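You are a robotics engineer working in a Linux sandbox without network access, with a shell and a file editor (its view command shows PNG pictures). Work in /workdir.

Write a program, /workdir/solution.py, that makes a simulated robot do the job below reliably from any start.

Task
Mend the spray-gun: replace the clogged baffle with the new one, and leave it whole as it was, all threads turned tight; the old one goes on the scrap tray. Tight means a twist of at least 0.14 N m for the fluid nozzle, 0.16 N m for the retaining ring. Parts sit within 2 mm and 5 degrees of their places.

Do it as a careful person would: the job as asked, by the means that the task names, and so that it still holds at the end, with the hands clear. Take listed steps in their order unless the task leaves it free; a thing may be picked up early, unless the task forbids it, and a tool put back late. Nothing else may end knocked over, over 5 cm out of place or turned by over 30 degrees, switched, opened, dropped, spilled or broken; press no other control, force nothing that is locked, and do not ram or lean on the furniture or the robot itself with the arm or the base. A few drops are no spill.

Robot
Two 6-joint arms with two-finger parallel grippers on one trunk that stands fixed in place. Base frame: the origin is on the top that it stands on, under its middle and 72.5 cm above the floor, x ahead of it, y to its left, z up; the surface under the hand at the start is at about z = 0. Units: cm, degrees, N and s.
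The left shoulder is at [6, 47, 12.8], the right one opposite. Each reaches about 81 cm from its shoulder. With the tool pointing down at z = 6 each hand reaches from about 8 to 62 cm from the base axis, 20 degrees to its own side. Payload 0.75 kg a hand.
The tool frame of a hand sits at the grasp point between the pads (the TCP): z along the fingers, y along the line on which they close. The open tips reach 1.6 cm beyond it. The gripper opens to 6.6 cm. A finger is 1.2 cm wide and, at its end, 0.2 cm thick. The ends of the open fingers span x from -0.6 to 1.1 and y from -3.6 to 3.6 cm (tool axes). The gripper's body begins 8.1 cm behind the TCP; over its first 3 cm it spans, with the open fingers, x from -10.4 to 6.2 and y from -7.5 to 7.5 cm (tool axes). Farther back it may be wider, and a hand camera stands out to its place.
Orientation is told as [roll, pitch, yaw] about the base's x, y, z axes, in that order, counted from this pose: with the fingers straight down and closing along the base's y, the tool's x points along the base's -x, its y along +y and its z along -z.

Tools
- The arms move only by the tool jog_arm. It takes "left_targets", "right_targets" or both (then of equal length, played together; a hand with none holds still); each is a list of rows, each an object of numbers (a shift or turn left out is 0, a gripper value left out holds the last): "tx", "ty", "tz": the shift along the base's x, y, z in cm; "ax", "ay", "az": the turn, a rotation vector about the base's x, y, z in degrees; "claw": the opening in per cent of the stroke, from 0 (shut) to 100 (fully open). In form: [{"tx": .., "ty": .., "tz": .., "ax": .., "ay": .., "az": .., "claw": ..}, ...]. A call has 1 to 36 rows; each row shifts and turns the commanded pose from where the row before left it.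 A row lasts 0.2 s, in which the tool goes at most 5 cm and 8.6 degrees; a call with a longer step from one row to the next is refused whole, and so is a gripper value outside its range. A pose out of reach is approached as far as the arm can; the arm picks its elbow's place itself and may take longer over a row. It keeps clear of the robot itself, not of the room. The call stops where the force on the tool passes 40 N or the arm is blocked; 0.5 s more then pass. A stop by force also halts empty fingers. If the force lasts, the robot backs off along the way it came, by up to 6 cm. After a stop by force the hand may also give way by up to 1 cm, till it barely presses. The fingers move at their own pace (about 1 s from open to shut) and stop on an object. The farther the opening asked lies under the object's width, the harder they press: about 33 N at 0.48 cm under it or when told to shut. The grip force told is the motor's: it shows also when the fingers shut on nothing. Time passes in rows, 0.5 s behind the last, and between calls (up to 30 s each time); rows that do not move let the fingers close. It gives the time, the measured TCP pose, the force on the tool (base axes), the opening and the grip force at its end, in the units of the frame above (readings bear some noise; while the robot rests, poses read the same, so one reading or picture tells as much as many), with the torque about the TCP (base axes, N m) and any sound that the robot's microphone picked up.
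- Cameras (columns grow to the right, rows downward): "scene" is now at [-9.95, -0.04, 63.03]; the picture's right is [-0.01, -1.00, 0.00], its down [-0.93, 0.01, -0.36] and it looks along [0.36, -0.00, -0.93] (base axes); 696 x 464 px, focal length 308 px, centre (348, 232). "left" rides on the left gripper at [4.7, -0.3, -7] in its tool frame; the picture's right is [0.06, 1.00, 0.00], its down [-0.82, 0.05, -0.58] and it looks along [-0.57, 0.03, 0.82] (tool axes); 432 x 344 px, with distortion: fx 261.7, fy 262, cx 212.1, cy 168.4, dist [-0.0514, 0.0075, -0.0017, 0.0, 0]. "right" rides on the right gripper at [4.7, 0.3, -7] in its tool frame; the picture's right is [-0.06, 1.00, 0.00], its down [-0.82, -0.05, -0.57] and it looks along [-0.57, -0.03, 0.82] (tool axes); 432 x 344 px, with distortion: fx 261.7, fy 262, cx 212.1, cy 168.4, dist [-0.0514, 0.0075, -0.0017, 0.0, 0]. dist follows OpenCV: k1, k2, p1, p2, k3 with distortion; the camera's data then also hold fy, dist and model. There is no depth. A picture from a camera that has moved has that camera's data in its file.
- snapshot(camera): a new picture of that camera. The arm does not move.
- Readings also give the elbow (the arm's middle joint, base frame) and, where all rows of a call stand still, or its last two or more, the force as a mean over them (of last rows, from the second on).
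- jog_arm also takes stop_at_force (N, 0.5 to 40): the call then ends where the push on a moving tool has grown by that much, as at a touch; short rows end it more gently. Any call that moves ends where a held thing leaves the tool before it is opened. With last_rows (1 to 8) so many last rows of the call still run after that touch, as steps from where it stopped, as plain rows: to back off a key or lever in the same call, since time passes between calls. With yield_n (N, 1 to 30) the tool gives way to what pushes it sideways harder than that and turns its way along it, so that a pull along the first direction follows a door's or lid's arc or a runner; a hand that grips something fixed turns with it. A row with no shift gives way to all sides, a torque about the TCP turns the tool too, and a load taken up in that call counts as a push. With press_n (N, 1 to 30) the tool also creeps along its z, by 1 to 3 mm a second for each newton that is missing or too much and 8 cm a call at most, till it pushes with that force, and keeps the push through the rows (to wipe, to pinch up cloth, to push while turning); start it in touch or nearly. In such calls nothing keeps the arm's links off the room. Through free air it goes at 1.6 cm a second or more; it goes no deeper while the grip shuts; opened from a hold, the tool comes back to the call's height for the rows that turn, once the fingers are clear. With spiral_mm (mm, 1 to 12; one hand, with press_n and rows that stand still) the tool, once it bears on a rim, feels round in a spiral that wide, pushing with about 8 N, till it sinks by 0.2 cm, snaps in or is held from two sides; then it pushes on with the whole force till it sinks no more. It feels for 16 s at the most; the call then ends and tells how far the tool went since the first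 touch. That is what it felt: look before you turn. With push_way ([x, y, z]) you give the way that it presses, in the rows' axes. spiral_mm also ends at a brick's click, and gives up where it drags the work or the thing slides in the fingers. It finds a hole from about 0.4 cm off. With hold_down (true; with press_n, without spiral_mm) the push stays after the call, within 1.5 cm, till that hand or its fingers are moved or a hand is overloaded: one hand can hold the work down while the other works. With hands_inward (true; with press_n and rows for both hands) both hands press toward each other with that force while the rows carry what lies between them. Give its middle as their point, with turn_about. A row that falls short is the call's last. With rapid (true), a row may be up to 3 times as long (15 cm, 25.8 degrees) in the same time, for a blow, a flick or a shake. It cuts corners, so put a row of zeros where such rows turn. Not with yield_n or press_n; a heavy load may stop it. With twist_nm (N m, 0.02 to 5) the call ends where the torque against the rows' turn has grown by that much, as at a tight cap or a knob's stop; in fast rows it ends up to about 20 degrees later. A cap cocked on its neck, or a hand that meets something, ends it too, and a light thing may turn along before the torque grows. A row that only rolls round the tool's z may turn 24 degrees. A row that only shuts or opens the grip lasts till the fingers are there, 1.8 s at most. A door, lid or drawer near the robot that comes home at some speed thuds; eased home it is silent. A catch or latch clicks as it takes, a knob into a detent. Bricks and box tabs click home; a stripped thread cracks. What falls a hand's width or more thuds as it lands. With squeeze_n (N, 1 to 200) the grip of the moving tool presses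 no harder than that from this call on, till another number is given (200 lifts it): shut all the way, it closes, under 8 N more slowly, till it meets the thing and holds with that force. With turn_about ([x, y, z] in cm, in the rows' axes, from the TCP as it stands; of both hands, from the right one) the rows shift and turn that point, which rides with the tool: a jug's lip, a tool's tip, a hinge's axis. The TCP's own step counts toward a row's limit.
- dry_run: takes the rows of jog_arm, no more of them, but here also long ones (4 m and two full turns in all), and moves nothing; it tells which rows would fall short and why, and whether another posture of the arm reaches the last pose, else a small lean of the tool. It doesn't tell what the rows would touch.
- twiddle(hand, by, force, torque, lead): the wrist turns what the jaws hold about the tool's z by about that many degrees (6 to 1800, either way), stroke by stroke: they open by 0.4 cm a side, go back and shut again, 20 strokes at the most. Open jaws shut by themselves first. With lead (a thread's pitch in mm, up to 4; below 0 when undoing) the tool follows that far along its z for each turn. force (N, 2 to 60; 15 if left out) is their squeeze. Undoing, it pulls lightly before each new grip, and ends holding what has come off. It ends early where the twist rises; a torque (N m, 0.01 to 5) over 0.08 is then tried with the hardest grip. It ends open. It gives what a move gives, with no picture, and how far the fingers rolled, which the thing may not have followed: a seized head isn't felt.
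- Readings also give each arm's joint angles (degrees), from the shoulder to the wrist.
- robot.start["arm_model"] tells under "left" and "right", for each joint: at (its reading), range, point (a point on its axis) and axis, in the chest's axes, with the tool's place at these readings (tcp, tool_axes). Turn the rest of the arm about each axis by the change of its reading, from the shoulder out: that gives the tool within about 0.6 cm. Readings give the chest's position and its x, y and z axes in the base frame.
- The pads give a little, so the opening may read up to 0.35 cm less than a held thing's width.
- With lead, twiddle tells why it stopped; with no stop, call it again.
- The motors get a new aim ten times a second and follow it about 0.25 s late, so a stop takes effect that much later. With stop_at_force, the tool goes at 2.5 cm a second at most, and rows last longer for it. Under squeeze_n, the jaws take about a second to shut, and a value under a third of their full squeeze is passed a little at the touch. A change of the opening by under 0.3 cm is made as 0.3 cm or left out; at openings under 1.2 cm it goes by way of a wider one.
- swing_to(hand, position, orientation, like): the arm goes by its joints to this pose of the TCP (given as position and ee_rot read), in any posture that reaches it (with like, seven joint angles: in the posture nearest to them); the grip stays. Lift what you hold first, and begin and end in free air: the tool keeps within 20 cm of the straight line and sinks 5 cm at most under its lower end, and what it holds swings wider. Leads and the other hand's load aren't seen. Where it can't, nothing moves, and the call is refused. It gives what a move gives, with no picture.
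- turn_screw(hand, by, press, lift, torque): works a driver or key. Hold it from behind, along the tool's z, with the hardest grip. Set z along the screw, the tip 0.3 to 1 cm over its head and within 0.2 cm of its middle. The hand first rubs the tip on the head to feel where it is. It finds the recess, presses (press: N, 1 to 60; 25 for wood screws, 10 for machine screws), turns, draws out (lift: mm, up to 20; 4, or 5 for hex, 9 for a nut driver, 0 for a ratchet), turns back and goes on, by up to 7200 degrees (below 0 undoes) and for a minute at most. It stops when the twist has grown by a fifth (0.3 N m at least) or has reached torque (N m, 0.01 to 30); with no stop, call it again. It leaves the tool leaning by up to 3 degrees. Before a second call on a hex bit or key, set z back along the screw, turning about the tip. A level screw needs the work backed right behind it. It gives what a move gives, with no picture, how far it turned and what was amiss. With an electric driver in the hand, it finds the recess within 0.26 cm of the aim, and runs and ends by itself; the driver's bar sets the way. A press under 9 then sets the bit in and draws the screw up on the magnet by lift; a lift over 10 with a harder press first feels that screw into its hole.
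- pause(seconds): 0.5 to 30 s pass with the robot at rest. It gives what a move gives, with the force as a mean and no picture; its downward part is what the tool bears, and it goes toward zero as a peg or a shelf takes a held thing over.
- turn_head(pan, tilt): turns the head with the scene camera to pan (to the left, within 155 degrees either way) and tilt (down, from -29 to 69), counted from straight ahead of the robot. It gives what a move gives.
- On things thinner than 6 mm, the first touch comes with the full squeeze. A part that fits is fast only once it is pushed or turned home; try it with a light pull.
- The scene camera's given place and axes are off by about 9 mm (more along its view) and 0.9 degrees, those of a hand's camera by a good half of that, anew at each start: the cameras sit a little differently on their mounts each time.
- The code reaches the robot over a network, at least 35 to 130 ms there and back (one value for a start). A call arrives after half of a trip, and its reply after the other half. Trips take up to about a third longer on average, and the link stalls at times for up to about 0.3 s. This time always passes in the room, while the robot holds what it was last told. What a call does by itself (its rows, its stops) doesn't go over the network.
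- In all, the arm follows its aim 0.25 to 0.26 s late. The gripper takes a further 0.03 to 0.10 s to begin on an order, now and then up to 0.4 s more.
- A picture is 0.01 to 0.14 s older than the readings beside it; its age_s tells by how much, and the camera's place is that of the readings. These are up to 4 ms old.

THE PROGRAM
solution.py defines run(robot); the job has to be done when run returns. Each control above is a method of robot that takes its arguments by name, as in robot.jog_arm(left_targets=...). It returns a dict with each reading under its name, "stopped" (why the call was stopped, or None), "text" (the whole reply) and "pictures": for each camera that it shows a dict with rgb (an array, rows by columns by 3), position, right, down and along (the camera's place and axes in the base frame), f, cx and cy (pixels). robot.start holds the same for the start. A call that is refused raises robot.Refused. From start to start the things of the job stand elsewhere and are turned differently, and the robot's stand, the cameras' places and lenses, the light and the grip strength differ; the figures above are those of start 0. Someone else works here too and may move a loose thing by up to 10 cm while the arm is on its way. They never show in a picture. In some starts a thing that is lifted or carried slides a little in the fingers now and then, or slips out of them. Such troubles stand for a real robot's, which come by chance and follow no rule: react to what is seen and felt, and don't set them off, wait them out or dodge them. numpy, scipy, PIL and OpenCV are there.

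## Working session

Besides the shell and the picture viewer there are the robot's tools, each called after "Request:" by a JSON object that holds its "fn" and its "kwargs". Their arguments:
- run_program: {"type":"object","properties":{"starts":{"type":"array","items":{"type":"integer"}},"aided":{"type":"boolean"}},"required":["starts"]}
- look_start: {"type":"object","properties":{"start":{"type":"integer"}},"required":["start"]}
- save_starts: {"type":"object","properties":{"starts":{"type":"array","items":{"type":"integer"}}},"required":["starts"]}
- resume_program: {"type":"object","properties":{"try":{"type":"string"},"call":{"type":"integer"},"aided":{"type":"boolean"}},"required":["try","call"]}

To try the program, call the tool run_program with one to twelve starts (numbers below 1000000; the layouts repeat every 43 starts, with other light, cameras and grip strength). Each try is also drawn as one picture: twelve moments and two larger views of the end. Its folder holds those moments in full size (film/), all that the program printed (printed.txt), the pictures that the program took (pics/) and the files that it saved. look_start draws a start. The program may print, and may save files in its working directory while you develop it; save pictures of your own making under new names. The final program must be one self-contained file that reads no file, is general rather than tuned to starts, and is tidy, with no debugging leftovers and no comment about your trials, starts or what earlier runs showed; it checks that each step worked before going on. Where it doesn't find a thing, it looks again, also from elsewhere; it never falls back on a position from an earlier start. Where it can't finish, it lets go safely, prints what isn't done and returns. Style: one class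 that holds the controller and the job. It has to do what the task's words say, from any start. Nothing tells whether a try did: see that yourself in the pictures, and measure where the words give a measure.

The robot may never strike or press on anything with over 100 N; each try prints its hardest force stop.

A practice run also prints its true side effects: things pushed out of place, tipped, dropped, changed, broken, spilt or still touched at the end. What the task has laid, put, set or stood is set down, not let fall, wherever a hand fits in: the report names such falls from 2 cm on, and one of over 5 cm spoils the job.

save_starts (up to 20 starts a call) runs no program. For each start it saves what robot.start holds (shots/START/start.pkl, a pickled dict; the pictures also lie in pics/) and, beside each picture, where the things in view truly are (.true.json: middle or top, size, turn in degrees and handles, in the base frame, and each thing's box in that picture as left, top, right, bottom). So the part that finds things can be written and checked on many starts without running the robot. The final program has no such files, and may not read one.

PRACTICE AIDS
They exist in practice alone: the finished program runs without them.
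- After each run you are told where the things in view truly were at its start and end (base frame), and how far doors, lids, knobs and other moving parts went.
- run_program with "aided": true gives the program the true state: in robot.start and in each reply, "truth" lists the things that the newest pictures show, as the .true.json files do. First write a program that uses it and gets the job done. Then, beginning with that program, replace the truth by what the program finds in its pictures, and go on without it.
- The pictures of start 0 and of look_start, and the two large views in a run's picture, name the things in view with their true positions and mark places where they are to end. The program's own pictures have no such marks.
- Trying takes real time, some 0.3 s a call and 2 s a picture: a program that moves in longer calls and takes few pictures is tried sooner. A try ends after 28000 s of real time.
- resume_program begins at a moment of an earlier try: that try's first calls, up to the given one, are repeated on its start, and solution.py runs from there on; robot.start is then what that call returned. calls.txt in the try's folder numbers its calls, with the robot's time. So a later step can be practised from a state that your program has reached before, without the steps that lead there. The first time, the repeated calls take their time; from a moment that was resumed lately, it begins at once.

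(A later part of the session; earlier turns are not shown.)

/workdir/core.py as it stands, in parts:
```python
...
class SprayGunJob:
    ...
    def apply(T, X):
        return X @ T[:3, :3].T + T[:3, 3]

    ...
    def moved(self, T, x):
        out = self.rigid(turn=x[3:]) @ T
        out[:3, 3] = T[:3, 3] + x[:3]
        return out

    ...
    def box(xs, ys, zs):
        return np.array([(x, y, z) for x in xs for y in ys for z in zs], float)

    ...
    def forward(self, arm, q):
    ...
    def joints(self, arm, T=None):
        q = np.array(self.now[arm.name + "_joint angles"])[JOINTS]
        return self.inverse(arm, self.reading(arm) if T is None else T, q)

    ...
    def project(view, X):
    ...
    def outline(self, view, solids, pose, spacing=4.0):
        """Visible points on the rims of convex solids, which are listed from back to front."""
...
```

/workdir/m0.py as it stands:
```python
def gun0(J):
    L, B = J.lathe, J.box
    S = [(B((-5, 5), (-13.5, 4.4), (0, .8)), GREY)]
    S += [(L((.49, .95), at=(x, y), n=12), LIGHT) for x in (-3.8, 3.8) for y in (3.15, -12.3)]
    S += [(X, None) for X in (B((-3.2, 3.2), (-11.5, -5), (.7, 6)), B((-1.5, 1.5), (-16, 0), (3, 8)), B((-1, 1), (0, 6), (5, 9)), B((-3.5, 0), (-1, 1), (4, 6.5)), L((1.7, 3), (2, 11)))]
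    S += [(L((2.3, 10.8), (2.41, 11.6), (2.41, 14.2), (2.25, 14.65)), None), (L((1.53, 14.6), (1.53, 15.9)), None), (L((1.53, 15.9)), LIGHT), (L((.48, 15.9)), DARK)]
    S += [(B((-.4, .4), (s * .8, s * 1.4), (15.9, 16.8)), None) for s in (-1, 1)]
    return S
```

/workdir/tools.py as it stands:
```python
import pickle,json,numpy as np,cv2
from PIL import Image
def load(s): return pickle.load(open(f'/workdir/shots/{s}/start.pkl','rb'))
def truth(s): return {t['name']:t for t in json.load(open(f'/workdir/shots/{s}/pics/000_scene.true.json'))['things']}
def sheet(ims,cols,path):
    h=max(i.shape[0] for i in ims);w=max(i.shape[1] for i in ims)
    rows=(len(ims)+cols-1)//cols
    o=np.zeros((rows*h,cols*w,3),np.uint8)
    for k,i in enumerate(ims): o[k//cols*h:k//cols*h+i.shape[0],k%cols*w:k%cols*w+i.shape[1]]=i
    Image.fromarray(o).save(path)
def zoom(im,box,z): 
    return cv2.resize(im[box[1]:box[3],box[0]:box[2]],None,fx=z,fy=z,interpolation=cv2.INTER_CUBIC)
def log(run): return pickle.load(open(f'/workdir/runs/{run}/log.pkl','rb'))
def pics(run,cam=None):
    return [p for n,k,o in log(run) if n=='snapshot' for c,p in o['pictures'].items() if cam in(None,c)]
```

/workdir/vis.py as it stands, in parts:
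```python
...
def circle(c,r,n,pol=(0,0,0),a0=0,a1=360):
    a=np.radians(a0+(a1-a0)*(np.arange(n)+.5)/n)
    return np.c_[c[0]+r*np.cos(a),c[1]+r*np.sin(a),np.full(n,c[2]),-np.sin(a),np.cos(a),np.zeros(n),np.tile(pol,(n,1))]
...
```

```bash
cd /workdir; grep -v -E "^   !|leaflet|scrap|new baffle" runs/009_start12/printed.txt | cut -c1-150 | head -100
```

```text
(np.float64(0.9822271405229506), array([ 0.39, -0.38, -0.26,  0.35,  0.53,  0.68])) (np.float64(0.9894421136357757), array([ 0.  ,  0.01, -0.  ,  0.14
0.7492565746293393 [ 0.01 -0.05  0.04 -1.71  1.54  0.27 -0.13  0.01  0.02  0.03 -0.01  0.09 -0.    0.    0.02  0.09 -0.03  0.  ]
0.7479088362030295 [ 0.08 -0.11  0.05 -1.69  1.51  0.68 -0.12  0.07  0.02  0.03  0.   -0.27 -0.    0.    0.03  0.09 -0.01  0.  ]
0.687176901678487 [ 0.09 -0.17  0.1  -1.46  1.18  0.8  -0.09  0.24  0.01  0.09  0.03 -0.41  0.    0.01 -0.01  0.07  0.25 -0.06]
0.651378898170887 [ 0.22 -0.07 -0.03 -1.67  1.08  1.48 -0.19  0.32  0.01  0.07  0.07 -0.86 -0.01  0.01  0.   -0.12  0.09  0.03]
0.7483807418979087 [ 0.24 -0.05 -0.07 -1.8   1.23  1.63 -0.19  0.26  0.02  0.08  0.08 -1.    0.   -0.01  0.03  0.1   0.17 -0.03]
21 ready t 30.4 p [ 0.01  0.04 13.29] zax [-0.15 -0.08] yaw -100.1 F [0.3, -1.3, 3.4] Tz -0.04 gap 6.0 0.1
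22 grip t 31.9 p [ 0.14  0.01 13.28] zax [ 0.48 -0.  ] yaw -100.2 F [1.8, 0.0, 5.8] Tz -0.1 gap 4.58 33.3
23 turned t 37.4 p [ 0.07 -0.09 13.38] zax [1.48 0.71] yaw 80.3 F [6.6, -6.8, -24.9] Tz -0.04 gap 4.58 32.6
24 pulled t 38.2 p [ 0.07 -0.07 13.41] zax [1.49 1.22] yaw 80.5 F [5.7, -8.9, -32.7] Tz -0.05 gap 4.56 32.1
       retaining ring [27.0, 9.0, 12.8] yaw 93.0 tilt 0 [10.9, 14.8]
30 ready t 47.4 p [-0.   -0.06 13.34] zax [-0.12  0.02] yaw -100.0 F [0.9, -2.2, -0.6] Tz 0.02 gap 5.96 0.0
31 grip t 48.9 p [ 0.14  0.02 13.35] zax [ 0.07 -0.02] yaw -100.0 F [2.5, -3.8, -0.3] Tz -0.03 gap 4.54 33.1
32 turned t 54.3 p [ 0.07 -0.1  13.55] zax [1.69 0.76] yaw 79.7 F [2.8, -1.7, -21.5] Tz -0.01 gap 4.54 32.7
33 pulled t 55.1 p [ 0.08 -0.1  13.58] zax [1.39 1.24] yaw 79.8 F [3.5, -2.7, -28.4] Tz -0.05 gap 4.54 32.7
       retaining ring [27.0, 9.0, 12.9] yaw -85.0 tilt 0 [11.0, 14.9]
44 ready t 68.6 p [-0.04  0.01 13.48] zax [-0.01  0.1 ] yaw -100.2 F [1.4, -1.6, -2.8] Tz -0.01 gap 6.04 0.1
45 grip t 70.1 p [ 0.14  0.17 13.5 ] zax [0.04 0.3 ] yaw -99.9 F [4.3, -3.4, -1.4] Tz -0.01 gap 4.54 32.7
46 turned t 75.5 p [ 0.04 -0.22 13.73] zax [1.91 0.31] yaw 79.9 F [5.9, -6.7, -24.8] Tz -0.07 gap 4.56 33.3
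47 pulled t 76.3 p [ 0.07 -0.09 13.98] zax [1.71 0.77] yaw 80.2 F [5.5, -7.0, -30.7] Tz 0.02 gap 4.58 32.8
       retaining ring [27.0, 9.0, 13.0] yaw 97.0 tilt 0 [11.1, 15.0]
58 ready t 90.2 p [-0.   -0.02 13.62] zax [-0.13  0.02] yaw -100.2 F [1.4, -2.0, -1.8] Tz 0.04 gap 5.96 0.0
59 grip t 92.1 p [ 0.09 -0.16 13.9 ] zax [ 0.44 -0.71] yaw -100.2 F [4.4, -7.4, 0.1] Tz 0.01 gap 4.54 33.1
60 turned t 97.5 p [ 0.13  0.08 14.08] zax [1.81 0.34] yaw 80.0 F [2.3, -2.2, -19.5] Tz -0.04 gap 4.54 32.5
61 pulled t 98.3 p [ 0.14  0.06 14.09] zax [1.31 1.37] yaw 80.4 F [-4.6, 6.4, -7.1] Tz 0.07 gap 4.54 32.8
       retaining ring [27.0, 9.0, 13.1] yaw -83.0 tilt 0 [11.2, 15.1]
74 ready t 112.9 p [-0.06  0.1  13.48] zax [0.01 0.6 ] yaw -99.9 F [-3.4, 6.2, -2.1] Tz -0.01 gap 5.96 0.1
75 grip t 114.4 p [ 0.14  0.1  13.5 ] zax [0.08 0.49] yaw -99.9 F [-3.3, 6.1, -0.3] Tz 0.0 gap 4.54 33.7
76 turned t 119.8 p [ 0.07 -0.17 13.69] zax [1.67 0.24] yaw 79.3 F [3.7, -5.2, -28.4] Tz -0.06 gap 4.54 33.4
77 pulled t 120.6 p [ 0.08 -0.04 13.94] zax [1.28 0.75] yaw 79.7 F [2.9, -5.6, -33.1] Tz 0.02 gap 4.56 33.0
       retaining ring [27.0, 9.0, 13.2] yaw 96.0 tilt 0 [11.3, 15.2]
89 ready t 134.9 p [-0.03  0.01 13.83] zax [0.1  0.08] yaw -100.1 F [-0.8, 0.4, 1.2] Tz -0.02 gap 6.04 0.2
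90 grip t 136.6 p [ 0.13  0.07 13.8 ] zax [ 0.17 -0.04] yaw -100.0 F [1.3, -1.5, 3.5] Tz -0.02 gap 4.54 32.3
91 turned t 142.2 p [-0.02  0.01 14.34] zax [1.79 0.65] yaw 80.0 F [2.3, -2.5, -4.3] Tz 0.01 gap 4.54 32.7
92 pulled t 142.9 p [-0.    0.06 14.73] zax [1.73 0.87] yaw 80.1 F [2.6, -2.9, -6.0] Tz 0.0 gap 4.54 33.3
       retaining ring [26.9, 9.2, 14.1] yaw -83.0 tilt 1 [12.2, 16.1]
99 down t 159.1 p [-5.95 20.    2.28] zax [ 0.58 -1.29] yaw -90.1 F [-5.1, 9.1, 35.8] Tz -0.05 gap 4.54 33.2
       air cap [27.0, 9.1, 15.3] yaw -91.0 tilt 0 [13.8, 16.8]
       retaining ring [20.7, 29.0, 1.9] yaw 105.0 tilt 0 [0.0, 3.9]
121 take t 182.5 p [ 0.06 -0.   15.85] zax [ 0.05 -0.09] yaw -90.1 F [1.4, -2.0, 4.6] Tz 0.01 gap 3.29 32.8
123 lift t 185.5 p [-0.02  0.11 19.48] zax [-0.02  0.22] yaw -89.9 F [0.2, 0.6, -3.5] Tz -0.05 gap 2.81 33.0
129 down t 192.9 p [ 0.9  20.04  2.17] zax [ 0.31 -0.23] yaw -90.2 F [-1.0, 3.7, 26.2] Tz -0.08 gap 2.81 33.1
       air cap [27.5, 29.0, 1.5] yaw -75.0 tilt 0 [0.0, 3.0]
       retaining ring [20.4, 29.2, 1.9] yaw 105.0 tilt 0 [0.0, 3.9]
156 ready t 221.7 p [-0.12 -0.05 15.63] zax [-0.08  0.13] yaw -100.1 F [-3.5, 5.4, -2.3] Tz 0.0 gap 3.4 0.0
157 grip t 222.9 p [ 0.12 -0.1  15.58] zax [ 0.07 -0.1 ] yaw -100.1 F [-3.7, 6.2, -0.2] Tz -0.05 gap 2.06 33.3
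158 turned t 228.3 p [ 0.1   0.09 15.78] zax [1.64 0.9 ] yaw 80.1 F [2.5, 0.4, -15.0] Tz -0.04 gap 1.98 33.5
159 pulled t 229.1 p [ 0.11  0.12 15.81] zax [1.46 1.04] yaw 80.2 F [-1.3, 0.6, -31.4] Tz -0.02 gap 1.96 33.7
       fluid nozzle [27.0, 9.0, 14.9] yaw 101.0 tilt 0 [13.9, 16.0]
168 ready t 241.0 p [ 0.01  0.03 15.83] zax [ 0.16 -0.22] yaw -99.9 F [3.9, -7.5, 0.2] Tz 0.0 gap 3.36 0.1
169 grip t 242.1 p [ 0.15  0.14 15.81] zax [ 0.3  -0.05] yaw -99.6 F [6.6, -10.0, -0.2] Tz 0.04 gap 1.95 33.5
170 turned t 247.6 p [ 0.06 -0.14 16.05] zax [2.1  0.18] yaw 79.8 F [5.4, -7.4, -19.3] Tz -0.04 gap 1.95 33.3
171 pulled t 248.3 p [ 0.09  0.06 16.53] zax [1.82 0.76] yaw 80.2 F [2.5, -2.9, -23.0] Tz -0.01 gap 1.95 33.4
       fluid nozzle [27.0, 9.0, 15.0] yaw -77.0 tilt 0 [13.9, 16.0]
178 down t 262.6 p [ 7.79 20.1   1.76] zax [0.33 0.1 ] yaw -89.8 F [-2.9, 1.1, 21.2] Tz -0.07 gap 0.0 25.5
       air cap [27.4, 29.0, 1.5] yaw -74.0 tilt 0 [0.0, 3.0]
       retaining ring [20.2, 29.3, 1.9] yaw 106.0 tilt 0 [0.0, 3.9]
208 take t 293.7 p [ 0.06 -0.12 14.59] zax [ 0.23 -0.2 ] yaw -90.3 F [0.4, 0.1, 3.4] Tz -0.02 gap 3.27 33.2
210 lift t 296.5 p [ 0.12  0.4  16.82] zax [-0.5   1.43] yaw -89.8 F [0.8, 3.3, -25.4] Tz -0.02 gap 1.93 32.8
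216 down t 304.1 p [-3.12 13.98  1.77] zax [ 0.13 -0.27] yaw -90.1 F [-3.9, 8.5, 33.7] Tz -0.07 gap 0.0 25.8
       air cap [27.4, 29.0, 1.5] yaw -74.0 tilt 0 [0.0, 3.0]
       retaining ring [20.2, 29.3, 1.9] yaw 106.0 tilt 0 [0.0, 3.9]
241 take t 330.7 p [ 0.07 -0.03 13.66] zax [ 0.23 -0.21] yaw -90.0 F [1.1, -2.0, 0.4] Tz 0.02 gap 3.19 33.0
243 lift t 333.5 p [ 0.08  0.42 15.57] zax [-0.7   1.83] yaw -89.8 F [0.1, 3.2, -29.6] Tz 0.04 gap 2.9 33.1
249 down t 341.8 p [ 4.48 13.63  3.03] zax [ 1.88 -1.89] yaw -89.8 F [1.5, -0.4, 3.1] Tz -0.01 gap 0.0 26.3
       air cap [27.4, 29.0, 1.5] yaw -74.0 tilt 0 [0.0, 3.0]
       retaining ring [20.2, 29.3, 1.9] yaw 106.0 tilt 0 [0.0, 3.9]
```

```bash
cd /workdir; cat > dtools.py <<'E'
import pickle,sys,numpy as np,cv2
from types import SimpleNamespace as Record
from tools import load,truth,sheet,zoom,Image
from numpy.linalg import inv,norm
np.set_printoptions(precision=2,suppress=True,linewidth=220)
def job(s,mod='core'):
    m=__import__(mod); return m.SprayGunJob(Record(start=load(s)))
def devlog(run):
    log,views,st=pickle.load(open(f'/workdir/runs/{run}/dev.pkl','rb'))
    V=[Record(**v) for v in views]
    for v in V: v.image=cv2.GaussianBlur(np.sqrt(v.rgb.astype(np.float32)/255),(0,0),.6)
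    return log,V,st
def draw(J,v,solids=None,pose=None,box=None,z=2,flip=True,gam=.7,uv=None):
    im=cv2.resize((255*(v.rgb/255.)**gam).astype(np.uint8),None,fx=z,fy=z,interpolation=cv2.INTER_CUBIC)
    if solids is not None: uv=J.project(v,J.apply(pose,J.outline(v,solids,pose,3)[:,:3]))
    for q in (uv if uv is not None else []): cv2.circle(im,tuple(int(a) for a in np.clip(((q+.5)*z-.5)*16,-1e6,1e6)),14,(0,255,0),-1,cv2.LINE_AA,4)
    if flip: im=im[::-1,::-1]
    if box: im=im[box[1]*z:box[3]*z,box[0]*z:box[2]*z]
    return np.ascontiguousarray(im)
E
cat > an3.py <<'E'
from dtools import *
J=job(12);A=J.left;log,V,st=devlog('009_start12');cmd=A.command
for i,(n,k,o) in enumerate(log[:135]):
    if n!='jog_arm' or 'left_targets' not in k: continue
    for r in k['left_targets']: cmd=J.moved(cmd,np.array([r[a] for a in('tx','ty','tz','ax','ay','az')]))
    J.now=o;q=J.joints(A);qc=J.joints(A,cmd);Jm=J.forward(A,q)[1].copy();Jm[:3]*=180/np.pi/100
    if 5<i<62 or 90<i<102 or i>125: print(i+1,'q',q[[1,2,5]],'lag',qc-q,'F',o['left_ft_force'],'tau',(Jm.T@np.r_[o['left_ft_force'],o['left_torque']])[:3])
E
python3 an3.py
```

```text
8 q [  8.15  84.7  -31.09] lag [ 0.77  0.57  0.41 -0.86 -1.03  0.94] F [1.3, -1.1, 3.0] tau [-0.23 -1.01 -1.17]
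10 q [13.66 72.61 56.5 ] lag [ 0.21  0.82 -1.19 -0.06  0.43  0.31] F [-4.6, 7.9, -3.7] tau [0.18 0.56 2.61]
11 q [10.58 76.13 66.22] lag [ 0.18 -1.29  0.03  0.35  0.1   0.02] F [3.5, -8.0, 4.0] tau [-0.06 -0.68 -2.7 ]
13 q [13.86 71.97 56.78] lag [-0.49  0.99 -1.39  0.14  0.68 -0.76] F [-5.0, 7.2, -4.2] tau [0.43 0.8  2.67]
14 q [ 25.15  58.82 143.93] lag [-0.48 -0.25  0.11  1.09 -0.99 -0.21] F [-4.0, 9.7, -5.3] tau [-0.27  1.57  3.19]
16 q [14.19 71.23 55.48] lag [ 0.01 -1.04 -0.48  0.02  0.81 -0.24] F [4.6, -8.1, 2.4] tau [-0.1  -0.26 -2.52]
17 q [ 11.08  81.27 -30.97] lag [ 0.18 -1.46  0.11 -1.08 -0.52  0.16] F [4.3, -8.0, 2.2] tau [ 0.03 -0.1  -2.42]
19 q [ 15.29  87.56 -39.69] lag [ 0.55  0.45  0.13 -1.22 -0.87  0.53] F [0.9, -1.1, 3.2] tau [-0.12 -1.23 -1.18]
20 q [ 15.55  87.69 -39.48] lag [ 0.64  0.44  0.11 -1.32 -0.77  0.99] F [0.4, -1.1, 3.0] tau [ 0.08 -1.14 -1.04]
21 q [ 15.58  87.82 -39.41] lag [ 0.71  0.48 -0.01 -1.42 -0.71  1.14] F [0.3, -1.3, 3.4] tau [ 0.19 -1.34 -1.22]
22 q [ 15.61  87.81 -39.22] lag [ 0.57  0.44  0.01 -0.81 -0.47  0.94] F [1.8, 0.0, 5.8] tau [-0.59 -2.42 -1.86]
23 q [ 15.78  87.37 142.19] lag [-0.31 -1.63 -0.67  0.63  0.47 -0.32] F [6.6, -6.8, -24.9] tau [-1.1  10.88  4.94]
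24 q [ 16.03  86.95 142.54] lag [-0.4  -2.16 -1.2   0.87  1.08 -0.97] F [5.7, -8.9, -32.7] tau [-0.31 14.12  6.67]
26 q [ 16.05  86.95 142.53] lag [-0.39 -1.68  0.82  0.86 -1.52 -0.95] F [6.0, -9.9, 1.6] tau [-0.2  -0.   -2.92]
27 q [ 15.79  87.22 142.33] lag [-0.39 -1.42  0.55  0.88 -1.37 -0.75] F [3.7, -7.7, 1.5] tau [ 0.14 -0.45 -2.57]
28 q [ 15.75  87.53 -38.91] lag [ 0.38  0.31 -0.32 -1.05 -1.02  0.51] F [-4.1, 6.4, -2.2] tau [0.26 0.77 2.53]
29 q [ 15.74  87.52 -39.12] lag [ 0.34 -1.4   0.12 -0.94 -1.27  0.53] F [0.6, -2.2, -1.2] tau [ 0.2   0.69 -0.08]
30 q [ 15.76  87.45 -39.18] lag [ 0.37 -1.52  0.23 -1.32 -1.31  0.56] F [0.9, -2.2, -0.6] tau [ 0.08  0.42 -0.31]
31 q [ 15.67  87.57 -39.29] lag [ 0.51 -1.43  0.12 -1.16 -1.16  0.66] F [2.5, -3.8, -0.3] tau [-0.15  0.37 -0.91]
32 q [ 15.69  87.17 141.74] lag [-0.24 -1.79 -0.43  0.92 -0.17 -0.09] F [2.8, -1.7, -21.5] tau [-0.72  9.36  5.62]
33 q [ 16.06  86.58 141.78] lag [-0.44 -2.44 -0.81  0.86  0.28 -0.42] F [3.5, -2.7, -28.4] tau [-0.74 12.19  7.11]
35 q [ 15.79  87.01 141.82] lag [-0.46 -1.68  0.79  0.91 -1.76 -0.46] F [6.8, -7.7, 2.1] tau [-0.97 -0.07 -2.5 ]
36 q [ 15.75  87.04 141.84] lag [-0.48 -1.64  0.76  0.93 -1.62 -0.48] F [3.9, -7.3, 0.3] tau [-0.    0.1  -2.11]
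37 q [ 15.67  87.28 -38.78] lag [ 0.38  0.28 -0.04 -0.96 -1.1   0.16] F [-4.1, 7.5, -1.9] tau [0.04 0.62 2.69]
38 q [ 15.72  87.18 -39.39] lag [ 0.38 -1.64  0.58 -0.94 -1.75  0.5 ] F [1.0, -1.9, -1.4] tau [ 0.03  0.72 -0.06]
39 q [ 15.68  87.14 -39.  ] lag [ 0.37 -1.71  0.81 -1.03 -1.6   0.56] F [3.8, -7.2, 1.0] tau [ 0.05 -0.24 -2.32]
40 q [ 15.5   87.44 -39.28] lag [ 0.34 -1.62  0.72 -0.62 -0.93  0.41] F [4.1, -6.4, -0.4] tau [-0.23  0.07 -2.06]
41 q [ 15.55  87.43 -38.93] lag [ 0.38  0.35  0.73 -0.92 -1.2   0.44] F [0.4, 0.8, 0.9] tau [-0.36 -0.57 -0.31]
42 q [ 15.64  87.43 -39.39] lag [ 0.35  0.26  0.74 -1.33 -1.71  0.44] F [-0.1, 1.1, 1.8] tau [-0.22 -0.67 -0.14]
43 q [ 15.64  87.5  -39.39] lag [ 0.43 -1.73  0.69 -1.14 -1.45  0.89] F [1.8, -3.7, -0.7] tau [ 0.07  0.24 -0.98]
44 q [ 15.58  87.46 -39.27] lag [ 0.53 -1.73  0.33 -0.84 -1.07  0.92] F [1.4, -1.6, -2.8] tau [-0.2   1.02  0.07]
45 q [ 15.55  87.46 -39.2 ] lag [ 0.79 -1.71  0.33 -0.71 -1.26  0.84] F [4.3, -3.4, -1.4] tau [-0.93  0.81 -0.77]
46 q [ 15.46  87.16 142.06] lag [-0.4  -1.86 -0.03  1.05  0.01 -0.36] F [5.9, -6.7, -24.8] tau [-0.83 10.61  4.84]
47 q [ 15.5   86.62 142.24] lag [-0.53 -2.17 -0.45  1.07  0.23 -0.85] F [5.5, -7.0, -30.7] tau [-0.7  13.19  6.58]
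49 q [ 15.35  86.91 142.37] lag [-0.54  0.45  1.3   1.11 -1.96 -0.97] F [4.0, -2.7, 15.2] tau [-0.92 -5.9  -4.99]
50 q [ 15.24  87.06 142.3 ] lag [-0.5   0.56  1.15  0.98 -1.76 -0.9 ] F [-1.6, 1.0, 0.0] tau [ 0.39 -0.17  0.28]
51 q [ 15.5   87.64 -39.26] lag [ 0.42  0.28  0.01 -1.16 -1.26  0.68] F [-3.7, 5.7, -0.8] tau [0.26 0.23 1.97]
52 q [ 15.46  87.49 -39.15] lag [ 0.64  0.33 -0.07 -1.11 -1.67  0.93] F [-3.7, 7.5, -1.7] tau [-0.11  0.87  2.92]
53 q [ 15.57  87.28 -39.11] lag [ 0.6   0.26  0.02 -0.86 -1.52  0.87] F [-3.7, 6.2, -0.5] tau [0.21 0.31 2.21]
54 q [ 15.44  87.27 -39.11] lag [ 0.33 -1.66  0.45 -1.02 -1.17  0.57] F [2.0, -4.5, -1.4] tau [ 0.15  0.48 -1.05]
55 q [ 15.39  87.29 -39.24] lag [ 0.32  0.41  0.46 -1.05 -1.61  0.66] F [-1.1, 1.8, 0.7] tau [ 0.03 -0.22  0.45]
56 q [ 15.72  87.29 -39.1 ] lag [ 0.31  0.17  0.47 -0.72 -1.74  0.87] F [-3.2, 5.6, -2.1] tau [0.12 0.71 2.18]
57 q [ 15.72  87.22 -39.14] lag [ 0.36 -1.9   0.56 -0.94 -1.87  0.55] F [-0.6, 0.6, -3.5] tau [0.09 1.49 1.22]
58 q [ 15.59  87.15 -39.39] lag [ 0.58 -1.92  0.7  -1.29 -1.98  0.78] F [1.4, -2.0, -1.8] tau [-0.17  0.98  0.07]
59 q [ 15.18  87.22 -39.29] lag [ 0.52 -1.5   0.62 -1.12 -1.41  0.68] F [4.4, -7.4, 0.1] tau [-0.18  0.3  -2.05]
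60 q [ 14.94  87.25 141.81] lag [-0.29 -1.54 -0.33  0.86 -0.7   0.02] F [2.3, -2.2, -19.5] tau [-0.39  8.78  5.32]
61 q [ 15.73  86.07 142.2 ] lag [-0.29 -0.54 -0.12  0.87 -0.98 -0.68] F [-4.6, 6.4, -7.1] tau [0.37 2.45 3.59]
92 q [ 14.93  85.98 142.18] lag [-0.64 -1.71  0.18  1.18 -0.99 -1.03] F [2.6, -2.9, -6.0] tau [-0.4   2.58  0.73]
94 q [ 14.31  73.2  141.65] lag [-0.67 -0.14  0.9   1.05 -1.71 -0.52] F [-3.3, 8.0, -4.9] tau [-0.38  1.19  2.92]
95 q [ 14.31  72.93 -29.23] lag [ 0.25 -0.33  1.25 -0.89 -1.94 -0.24] F [-1.6, 2.2, -0.8] tau [0.15 0.23 0.87]
97 q [-12.04 142.73 -40.86] lag [ 0.87  1.74  0.96 -1.11 -2.85  1.88] F [0.5, -1.9, 2.6] tau [ 0.21 -0.6  -1.16]
99 q [ -8.94 144.03 -39.9 ] lag [ 1.26  3.96  1.07 -1.44 -4.03  2.21] F [-5.1, 9.1, 35.8] tau [-0.32 -6.72 -3.15]
101 q [ -9.01 143.94 -39.62] lag [ 1.07  2.06 -0.03 -1.45 -1.98  1.92] F [-0.3, 1.4, 2.6] tau [-0.13 -0.76 -0.34]
102 q [ -9.05 143.92 -39.61] lag [ 1.03  2.1  -0.01 -1.48 -2.32  1.91] F [-2.9, 3.0, 0.1] tau [0.09 0.24 1.51]
127 q [ -3.76 132.43 -52.27] lag [ 0.99  1.74  0.98 -1.36 -2.84  1.98] F [0.9, -1.4, 2.5] tau [ 0.15 -0.71 -1.09]
129 q [ -0.26 134.17 -50.74] lag [ 0.92  2.72  0.92 -1.48 -3.55  1.88] F [-1.0, 3.7, 26.2] tau [-0.53 -6.3  -3.83]
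131 q [ -0.36 134.19 -50.57] lag [ 0.69  1.77  0.06 -1.35 -1.8   1.7 ] F [-0.4, 2.0, 4.1] tau [-0.29 -1.31 -0.59]
132 q [ -0.35 134.15 -50.53] lag [ 0.69  1.76  0.1  -1.43 -1.9   1.67] F [0.3, -0.4, -0.4] tau [ 0.02 -0.1  -0.27]
133 q [ -5.46 131.56 -50.5 ] lag [ 0.71 -0.32  0.23 -1.47 -2.35  1.32] F [-1.3, 0.7, -5.4] tau [0.07 1.52 1.8 ]
135 q [-10.11 126.22 -50.27] lag [ 0.64 -0.39  0.11 -1.01 -2.03  0.95] F [-0.1, 0.5, -4.7] tau [-0.11  1.22  1.31]
```

```bash
cd /workdir && ls && wc -l core.py dev.py m0.py e1.py dtools.py tools.py && cat core.py
```

```text
an1.py
an2.py
an3.py
base.py
core.py
dev.py
dtools.py
e1.py
fitf.py
fitg.py
fitg2.py
m0.py
pics
runs
shots
solution.py
start0
tmp
tools.py
vis.py
  356 core.py
   27 dev.py
    8 m0.py
   52 e1.py
   19 dtools.py
   15 tools.py
  477 total
from types import SimpleNamespace as Record

import cv2
import numpy as np
from numpy.linalg import inv, norm, solve
from scipy.spatial.transform import Rotation

DOWN = np.diag([-1.0, 1.0, -1.0])
JOINTS = [0, 1, 3, 4, 5, 6]
STROKE = 6.6
TIP = 1.6
PLAY = np.array([0.12, 1.0, 0.2, 0.15, 0.25, 0.15])
SLACK = np.array([0.15, 0.15, 0.2, 0.5, 0.5, 0.5])
JITTER = np.array([0.02, 0.02, 0.02, 0.08, 0.08, 0.08])

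ANY = (0, 0, 0)
LIGHT = (-0.33, -0.33, -0.33)
DARK = (0.33, 0.33, 0.33)
GREY = (0.9, 0.1, -0.6)
BRASS = (-0.7, -0.3, 0.6)
RED = (-0.5, 0.6, 0.2)


class SprayGunJob:
    @staticmethod
    def rigid(x=(0, 0, 0), turn=(0, 0, 0)):
        T = np.eye(4)
        T[:3, :3] = cv2.Rodrigues(np.radians(np.array(turn, float)))[0]
        T[:3, 3] = x
        return T

    def step(self, x):
        return self.rigid(x[:3], x[3:])

    @staticmethod
    def unstep(T):
        return np.r_[T[:3, 3], Rotation.from_matrix(T[:3, :3]).as_rotvec(degrees=True)]

    @staticmethod
    def frame(R, x):
        U, _, V = np.linalg.svd(R)
        T = np.eye(4)
        T[:3, :3], T[:3, 3] = U @ V, x
        return T

    @staticmethod
    def apply(T, X):
        return X @ T[:3, :3].T + T[:3, 3]

    def gap_between(self, A, B):
        """Shift and turn, in fixed axes, that lead from pose A to pose B."""
        turn = Rotation.from_matrix(B[:3, :3] @ A[:3, :3].T).as_rotvec(degrees=True)
        return np.r_[B[:3, 3] - A[:3, 3], turn]

    def moved(self, T, x):
        out = self.rigid(turn=x[3:]) @ T
        out[:3, 3] = T[:3, 3] + x[:3]
        return out

    def upright(self, x, yaw, lean=0):
        return self.rigid(x, (0, 0, yaw)) @ self.rigid(turn=(0, -lean, 0)) @ self.frame(DOWN, (0, 0, 0))

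    # shapes
    @staticmethod
    def lathe(*circles, at=(0, 0), n=40):
        a = np.arange(n) * 2 * np.pi / n
        return np.vstack([np.c_[at[0] + r * np.cos(a), at[1] + r * np.sin(a), np.full(n, z)] for r, z in circles])

    @staticmethod
    def box(xs, ys, zs):
        return np.array([(x, y, z) for x in xs for y in ys for z in zs], float)

    def placed(self, T, solids):
        return [(self.apply(T, X), edge) for X, edge in solids]

    @staticmethod
    def fingers(gap, whole=True):
        tip = [(-0.05, 0, TIP), (0.93, 0, TIP), (0.93, 0.19, TIP), (1.55, 1.49, -1.4), (-1.47, 0.4, -2.4)]
        root = [(-2.9, 0.8, -6.4), (2.3, 4, -2.5), (2.3, 0.8, -5), (-2.6, 4, -5)]
        X = np.array(tip + root * whole) + (0, gap / 2, 0)
        return [X, X * (1, -1, 1)]

    # arms
    def __init__(self, robot):
        self.robot, self.now = robot, robot.start
        self.random = np.random.default_rng(0)
        self.world = np.eye(4)
        self.left, self.right = self.new_arm("left"), self.new_arm("right")

    def new_arm(self, name):
        model, chest = self.now["arm_model"][name], np.array(self.now["chest position"])
        axes = np.array(model["axis"])[JOINTS]
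        arm = Record(name=name, at=np.array(model["at"])[JOINTS], points=np.array(model["point"])[JOINTS] + chest,
                     axes=axes / norm(axes, axis=1)[:, None], limits=np.array(model["range"])[JOINTS],
                     tcp=self.frame(np.array(model["tool_axes"]).T, model["tcp"] + chest),
                     lag=np.array([-PLAY, PLAY]), way=np.ones(6, int), held=None, seen_at=np.zeros(3), cal=np.zeros(18),
                     cov=np.diag(np.r_[1, 1, 1, 2.5, 2.5, 3.5, 1.5, 1.5, 0.2, 0.3, 0.3, 2, SLACK] ** 2))
        arm.command = self.reading(arm)
        arm.given_mount = inv(arm.command) @ self.camera_pose(self.now["pictures"][name])
        arm.mount = arm.given_mount
        return arm

    def reading(self, arm):
        turn = Rotation.from_euler("xyz", self.now[arm.name + "_ee_rot"], degrees=True).as_matrix()
        return self.frame(turn @ DOWN, self.now[arm.name + "_position"])

    def opening(self, arm):
        return self.now[arm.name + "_finger_gap"]

    def forward(self, arm, q):
        T, axes, points = np.eye(4), [], []
        for axis, point, angle in zip(arm.axes, arm.points, q - arm.at):
            axes.append(T[:3, :3] @ axis)
            points.append(self.apply(T, point))
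            turn = self.rigid(turn=axis * angle)
            turn[:3, 3] = point - turn[:3, :3] @ point
            T = T @ turn
        T, axes = T @ arm.tcp, np.array(axes)
        return T, np.r_[np.radians(np.cross(axes, T[:3, 3] - points)).T, axes.T]

    def inverse(self, arm, T, q):
        for _ in range(40):
            now, J = self.forward(arm, q)
            error = self.gap_between(now, T)
            if norm(error) < 1e-3:
                return q
            change = solve(J.T @ J + 1e-5 * np.eye(6), J.T @ error)
            q = q + change / max(1, np.abs(change).max() / 20)
        return None

    def joints(self, arm, T=None):
        q = np.array(self.now[arm.name + "_joint angles"])[JOINTS]
        return self.inverse(arm, self.reading(arm) if T is None else T, q)

    def tool(self, arm, q=None, cal=None):
        """True pose of the tool in the gun's frame."""
        q, cal = self.joints(arm) if q is None else q, arm.cal if cal is None else cal
        return self.moved(self.step(cal[6:12]) @ self.world @ self.forward(arm, q + cal[:6])[0], cal[12:])

    def joints_for(self, arm, T, q):
        T = inv(self.step(arm.cal[6:12]) @ self.world) @ self.moved(T, -arm.cal[12:])
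        q = self.inverse(arm, T, q + arm.cal[:6])
        return None if q is None else q - arm.cal[:6]

    def call(self, name, **arguments):
        reply = getattr(self.robot, name)(**arguments)
        if "left_position" in reply:
            self.now = reply
        return reply

    def send(self, arm, poses, gap=None, **options):
        rows = []
        for T in poses:
            d = self.gap_between(arm.command, T)
            n = int(max(1, np.ceil(norm(d[:3]) / 4.9), np.ceil(norm(d[3:]) / 8.5)))
            rows += [dict(zip(("tx", "ty", "tz", "ax", "ay", "az"), (d / n).tolist())) for _ in range(n)]
            arm.command = T
        if gap is not None:
            rows[0]["claw"] = float(np.clip(100 * gap / STROKE, 0, 100))
        for i in range(0, len(rows), 36):
            reply = self.call("jog_arm", **{arm.name + "_targets": rows[i:i + 36]}, **options)
            if reply["stopped"]:
                arm.command, arm.lag = self.reading(arm), np.array([-PLAY, PLAY])
                break
        return reply["stopped"]

    def follow(self, arm, path, gap=None, learn=True, **options):
        """Runs through true poses; each joint is led by the lag that its friction causes."""
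        q = start = turned_at = self.joints(arm)
        poses, every = [], np.arange(6)
        run = np.zeros(6)
        for T in path:
            last, q = q, self.joints_for(arm, T, q)
            if q is None:
                raise RuntimeError("a place is out of reach")
            ahead = q - turned_at
            way = np.where(np.abs(ahead) > 0.03, ahead > 0, arm.way).astype(int)
            run = np.where(way == arm.way, run, 0) + np.abs(q - last)
            turned_at = np.where(np.abs(ahead) > 0.03, q, turned_at)
            arm.way = way
            aim = q + arm.lag[way, every]
            poses.append(self.forward(arm, aim)[0])
        stopped = self.send(arm, poses, gap, **options)
        if learn and not stopped:
            now = self.joints(arm)
            miss = q - now
            short = (2 * arm.way - 1) * miss > 0
            moving = np.abs(now - start) > 0.08
            change = 0.7 * miss * (moving | short)
            arm.lag[arm.way, every] += change
            arm.lag[1 - arm.way, every] += change * np.where(PLAY < 0.5, 1, 0.3)
        return stopped

    def line(self, A, B, pace, turn=8.0):
        d = self.gap_between(A, B)
        n = int(max(1, np.ceil(norm(d[:3]) / pace), np.ceil(norm(d[3:]) / turn)))
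        n += n > 2
        share = np.arange(1, n + 1) / n
        share = 0.6 * share + 0.4 * np.sin(share * np.pi / 2)
        return [self.moved(A, d * s) for s in share]

    def go(self, arm, *goals, pace=3.0, gap=None, within=None, **options):
        path = [self.tool(arm)]
        for T in goals:
            path += self.line(path[-1], T, pace)
        stopped = self.follow(arm, path[1:], gap, **options)
        for _ in range(8 if within else 0):
            miss = self.gap_between(self.tool(arm), goals[-1])
            if norm(miss / (1, 1, 1.5, 10, 10, 15)) < within:
                break
            self.follow(arm, goals[-1:])
        return stopped

    def grip(self, arm, gap, **options):
        self.send(arm, [arm.command], gap, **options)
        return self.opening(arm)

    # seeing
    def camera_pose(self, picture):
        return self.frame(np.array([picture[k] for k in ("right", "down", "along")]).T, picture["position"])

    def view(self, picture):
        rgb = picture["rgb"]
        return Record(rgb=rgb, image=cv2.GaussianBlur(np.sqrt(rgb.astype(np.float32) / 255), (0, 0), 0.6),
                      focal=np.array([picture["f"], picture.get("fy", picture["f"])]),
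                      centre=np.array([picture["cx"], picture["cy"]]), dist=picture.get("dist", np.zeros(5)),
                      given=self.camera_pose(picture), size=np.array(rgb.shape[1::-1]), blockers=[])

    def look(self, arm):
        view = self.view(self.call("snapshot", camera=arm.name)["pictures"][arm.name])
        view.q = self.joints(arm, view.given @ inv(arm.given_mount))
        view.blockers = [self.apply(inv(arm.mount), X) for X in self.fingers(self.opening(arm))]
        return view

    @staticmethod
    def project(view, X):
        p = X[..., :2] / np.maximum(X[..., 2:], 0.3)
        x, y = p[..., 0], p[..., 1]
        k1, k2, p1, p2, k3 = view.dist
        r = np.minimum(x * x + y * y, 2)
        gain = 1 + r * (k1 + r * (k2 + r * k3))
        bent = np.stack([x * gain + 2 * p1 * x * y + p2 * (r + 2 * x * x),
                         y * gain + 2 * p2 * x * y + p1 * (r + 2 * y * y)], -1)
        return bent * view.focal + view.centre

    def outline(self, view, solids, pose, spacing=4.0):
        """Visible points on the rims of convex solids, which are listed from back to front."""
        covered = np.zeros(view.rgb.shape[:2], np.uint8)
        found = [np.zeros((0, 9))]
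        for X, edge in (solids + [(self.apply(inv(pose), X), None) for X in view.blockers])[::-1]:
            uv = np.clip(self.project(view, self.apply(pose, X)), -3000, 3000).astype(np.float32)
            rim = cv2.convexHull(uv, returnPoints=False).ravel()
            rim = np.r_[rim, rim[0]]
            if edge is not None:
                along = np.r_[0, np.cumsum(norm(np.diff(uv[rim], axis=0), axis=1) + 1e-6)]
                n = max(8, int(along[-1] / spacing))
                s = (np.arange(n) + 0.5) * along[-1] / n
                k = np.searchsorted(along, s) - 1
                A, B = X[rim[k]], X[rim[k + 1]]
                P = A + (B - A) * ((s - along[k]) / (along[k + 1] - along[k]))[:, None]
                at = np.round(self.project(view, self.apply(pose, P))).astype(int)
                keep = np.all((at > 3) & (at < view.size - 4), axis=1)
                keep[keep] = covered[at[keep, 1], at[keep, 0]] == 0
                found.append(np.c_[P, (B - A) / norm(B - A, axis=1)[:, None], np.tile(edge, (n, 1))][keep])
            polygon = np.round(uv[rim]).astype(np.int32)
            cv2.fillConvexPoly(covered, polygon, 1)
            cv2.polylines(covered, [polygon], True, 1, 4)
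        return np.vstack(found)

    def edges(self, view, marks, pose, reach):
        """For each outline point: its normal in the picture, the way to the best edge, and that edge's strength."""
        X = self.apply(pose, marks[:, :3])
        uv = self.project(view, X)
        tangent = self.project(view, X + 0.01 * marks[:, 3:6] @ pose[:3, :3].T) - uv
        tangent /= norm(tangent, axis=1)[:, None] + 1e-12
        normal = tangent[:, ::-1] * (1, -1)
        s = np.arange(-reach - 1, reach + 1.01, 0.5)
        rays = uv[:, None] + s[:, None] * normal[:, None]
        profile = sum(cv2.remap(view.image, (rays + o * tangent[:, None]).astype(np.float32), None, cv2.INTER_LINEAR,
                                borderMode=cv2.BORDER_REPLICATE) for o in (-1, 0, 1)) / 3
        slope, colour = profile[:, 2:] - profile[:, :-2], marks[:, None, 6:].astype(np.float32)
        e = np.where(colour.any(axis=2), (slope * colour).sum(axis=2), norm(slope, axis=2) / 1.73)
        before, here, after, s = e[:, :-2], e[:, 1:-1], e[:, 2:], s[2:-2]
        merit = (here > before) * (here >= after) * np.minimum(here, 0.08 + 0.3 * here) * np.exp(-(s / reach) ** 2)
        best = np.arange(len(X)), merit.argmax(axis=1)
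        a, b, c = before[best], here[best], after[best]
        strength = b * (merit[best] > 0)
        offset = s[best[1]] + np.clip(0.25 * (a - c) / np.minimum(a - 2 * b + c, -1e-9), -0.25, 0.25)
        return X, normal, offset, strength

    def align(self, view, marks, pose, x, prior, reaches):
        for reach in reaches:
            T = pose @ self.step(x)
            X, normal, offset, strength = self.edges(view, marks, T, reach)
            g = np.c_[normal, -(normal * X[:, :2]).sum(axis=1) / X[:, 2]] * (view.focal[0] / X[:, 2:]) @ pose[:3, :3]
            J = np.c_[g, np.radians(np.cross((X - T[:3, 3]) @ pose[:3, :3], g))]
            trust, change = np.clip(strength / 0.04 - 0.2, 0, 1), np.zeros(6)
            for _ in range(4):
                w = trust / (1 + ((offset - J @ change) / max(0.5, reach / 4)) ** 2)
                information = J.T @ (w[:, None] * J)
                change = solve(information + prior, J.T @ (w * offset) - prior @ x)
            x = x + change
        hits = trust * np.exp(-(offset - J @ change) ** 2)
        return x, hits.sum() / max(len(hits), 20), information

    def fit(self, view, solids, pose, cov, tries=0):
        """Refines a pose in the camera's frame; gives the correction, the share of edges met and the information."""
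        prior, root = inv(cov), np.linalg.cholesky(cov)
        results = []
        for k in range(tries + 1):
            x = root @ self.random.normal(size=6) * (k > 0)
            for spacing, reaches in ((7, (12, 9, 6) if k else (4, 3)), (4, (4, 3))):
                marks = self.outline(view, solids, pose @ self.step(x), spacing)
                if len(marks) < 8:
                    break
                x, score, _ = self.align(view, marks, pose, x, prior, reaches)
            else:
                results.append((score - 0.003 * x @ prior @ x, x))
        x = max(results, key=lambda r: r[0])[1] if results else np.zeros(6)
        marks = self.outline(view, solids, pose @ self.step(x), 3)
        if len(marks) < 8:
            return x, 0, np.zeros((6, 6))
        return self.align(view, marks, pose, x, prior, (3, 2, 2))

    def calibrate_mount(self, arm):
        view = self.look(arm)
        view.blockers = []
        tips = self.fingers(self.opening(arm), False)
        ends = [(np.vstack([X[3:] + (0, 0, 0.5), X[3:] - (0, 0, 1)]), None) for X in tips]
        cov = np.diag(np.array([0.5, 0.5, 0.5, 0.5, 0.5, 0.5]) ** 2)
        x, score, _ = self.fit(view, [(X, DARK) for X in tips] + ends, inv(arm.mount), cov, 20)
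        if score > 0.6:
            arm.mount = inv(self.step(x)) @ arm.mount
        return score, x

    def sight(self, arm, view, solids, place, freedom=np.zeros(6), tries=0, least=0.35):
        """Finds an upright thing near its place and improves the arm's calibration by it."""
        def pose_at(cal):
            return inv(self.tool(arm, view.q, cal) @ arm.mount) @ place

        here = self.tool(arm, view.q)[:3, 3]
        keep = np.r_[np.ones(12), np.full(6, np.exp(-(norm(here - arm.seen_at) / 25) ** 1.5))]
        arm.cal, arm.seen_at = arm.cal * keep, here
        arm.cov = arm.cov * np.outer(keep, keep) + np.diag((1 - keep ** 2) * np.r_[np.zeros(12), SLACK ** 2])
        pose = pose_at(arm.cal)
        H = np.array([self.unstep(inv(pose) @ pose_at(arm.cal + 0.01 * e)) / 0.01 for e in np.eye(18)]).T
        jitter = H[:, 12:] @ np.diag(JITTER ** 2) @ H[:, 12:].T
        cov = H @ arm.cov @ H.T + jitter + np.diag(np.square(freedom))
        x, score, information = self.fit(view, solids, pose, cov, tries)
        view.fitted = pose @ self.step(x)
        if score < least:
            return None, score
        gain = arm.cov @ H.T @ inv(cov)
        arm.cal = arm.cal + gain @ x
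        arm.cov = arm.cov - gain @ (cov - inv(inv(cov) + information / 2)) @ gain.T
        return self.tool(arm, view.q) @ arm.mount @ view.fitted, score
```

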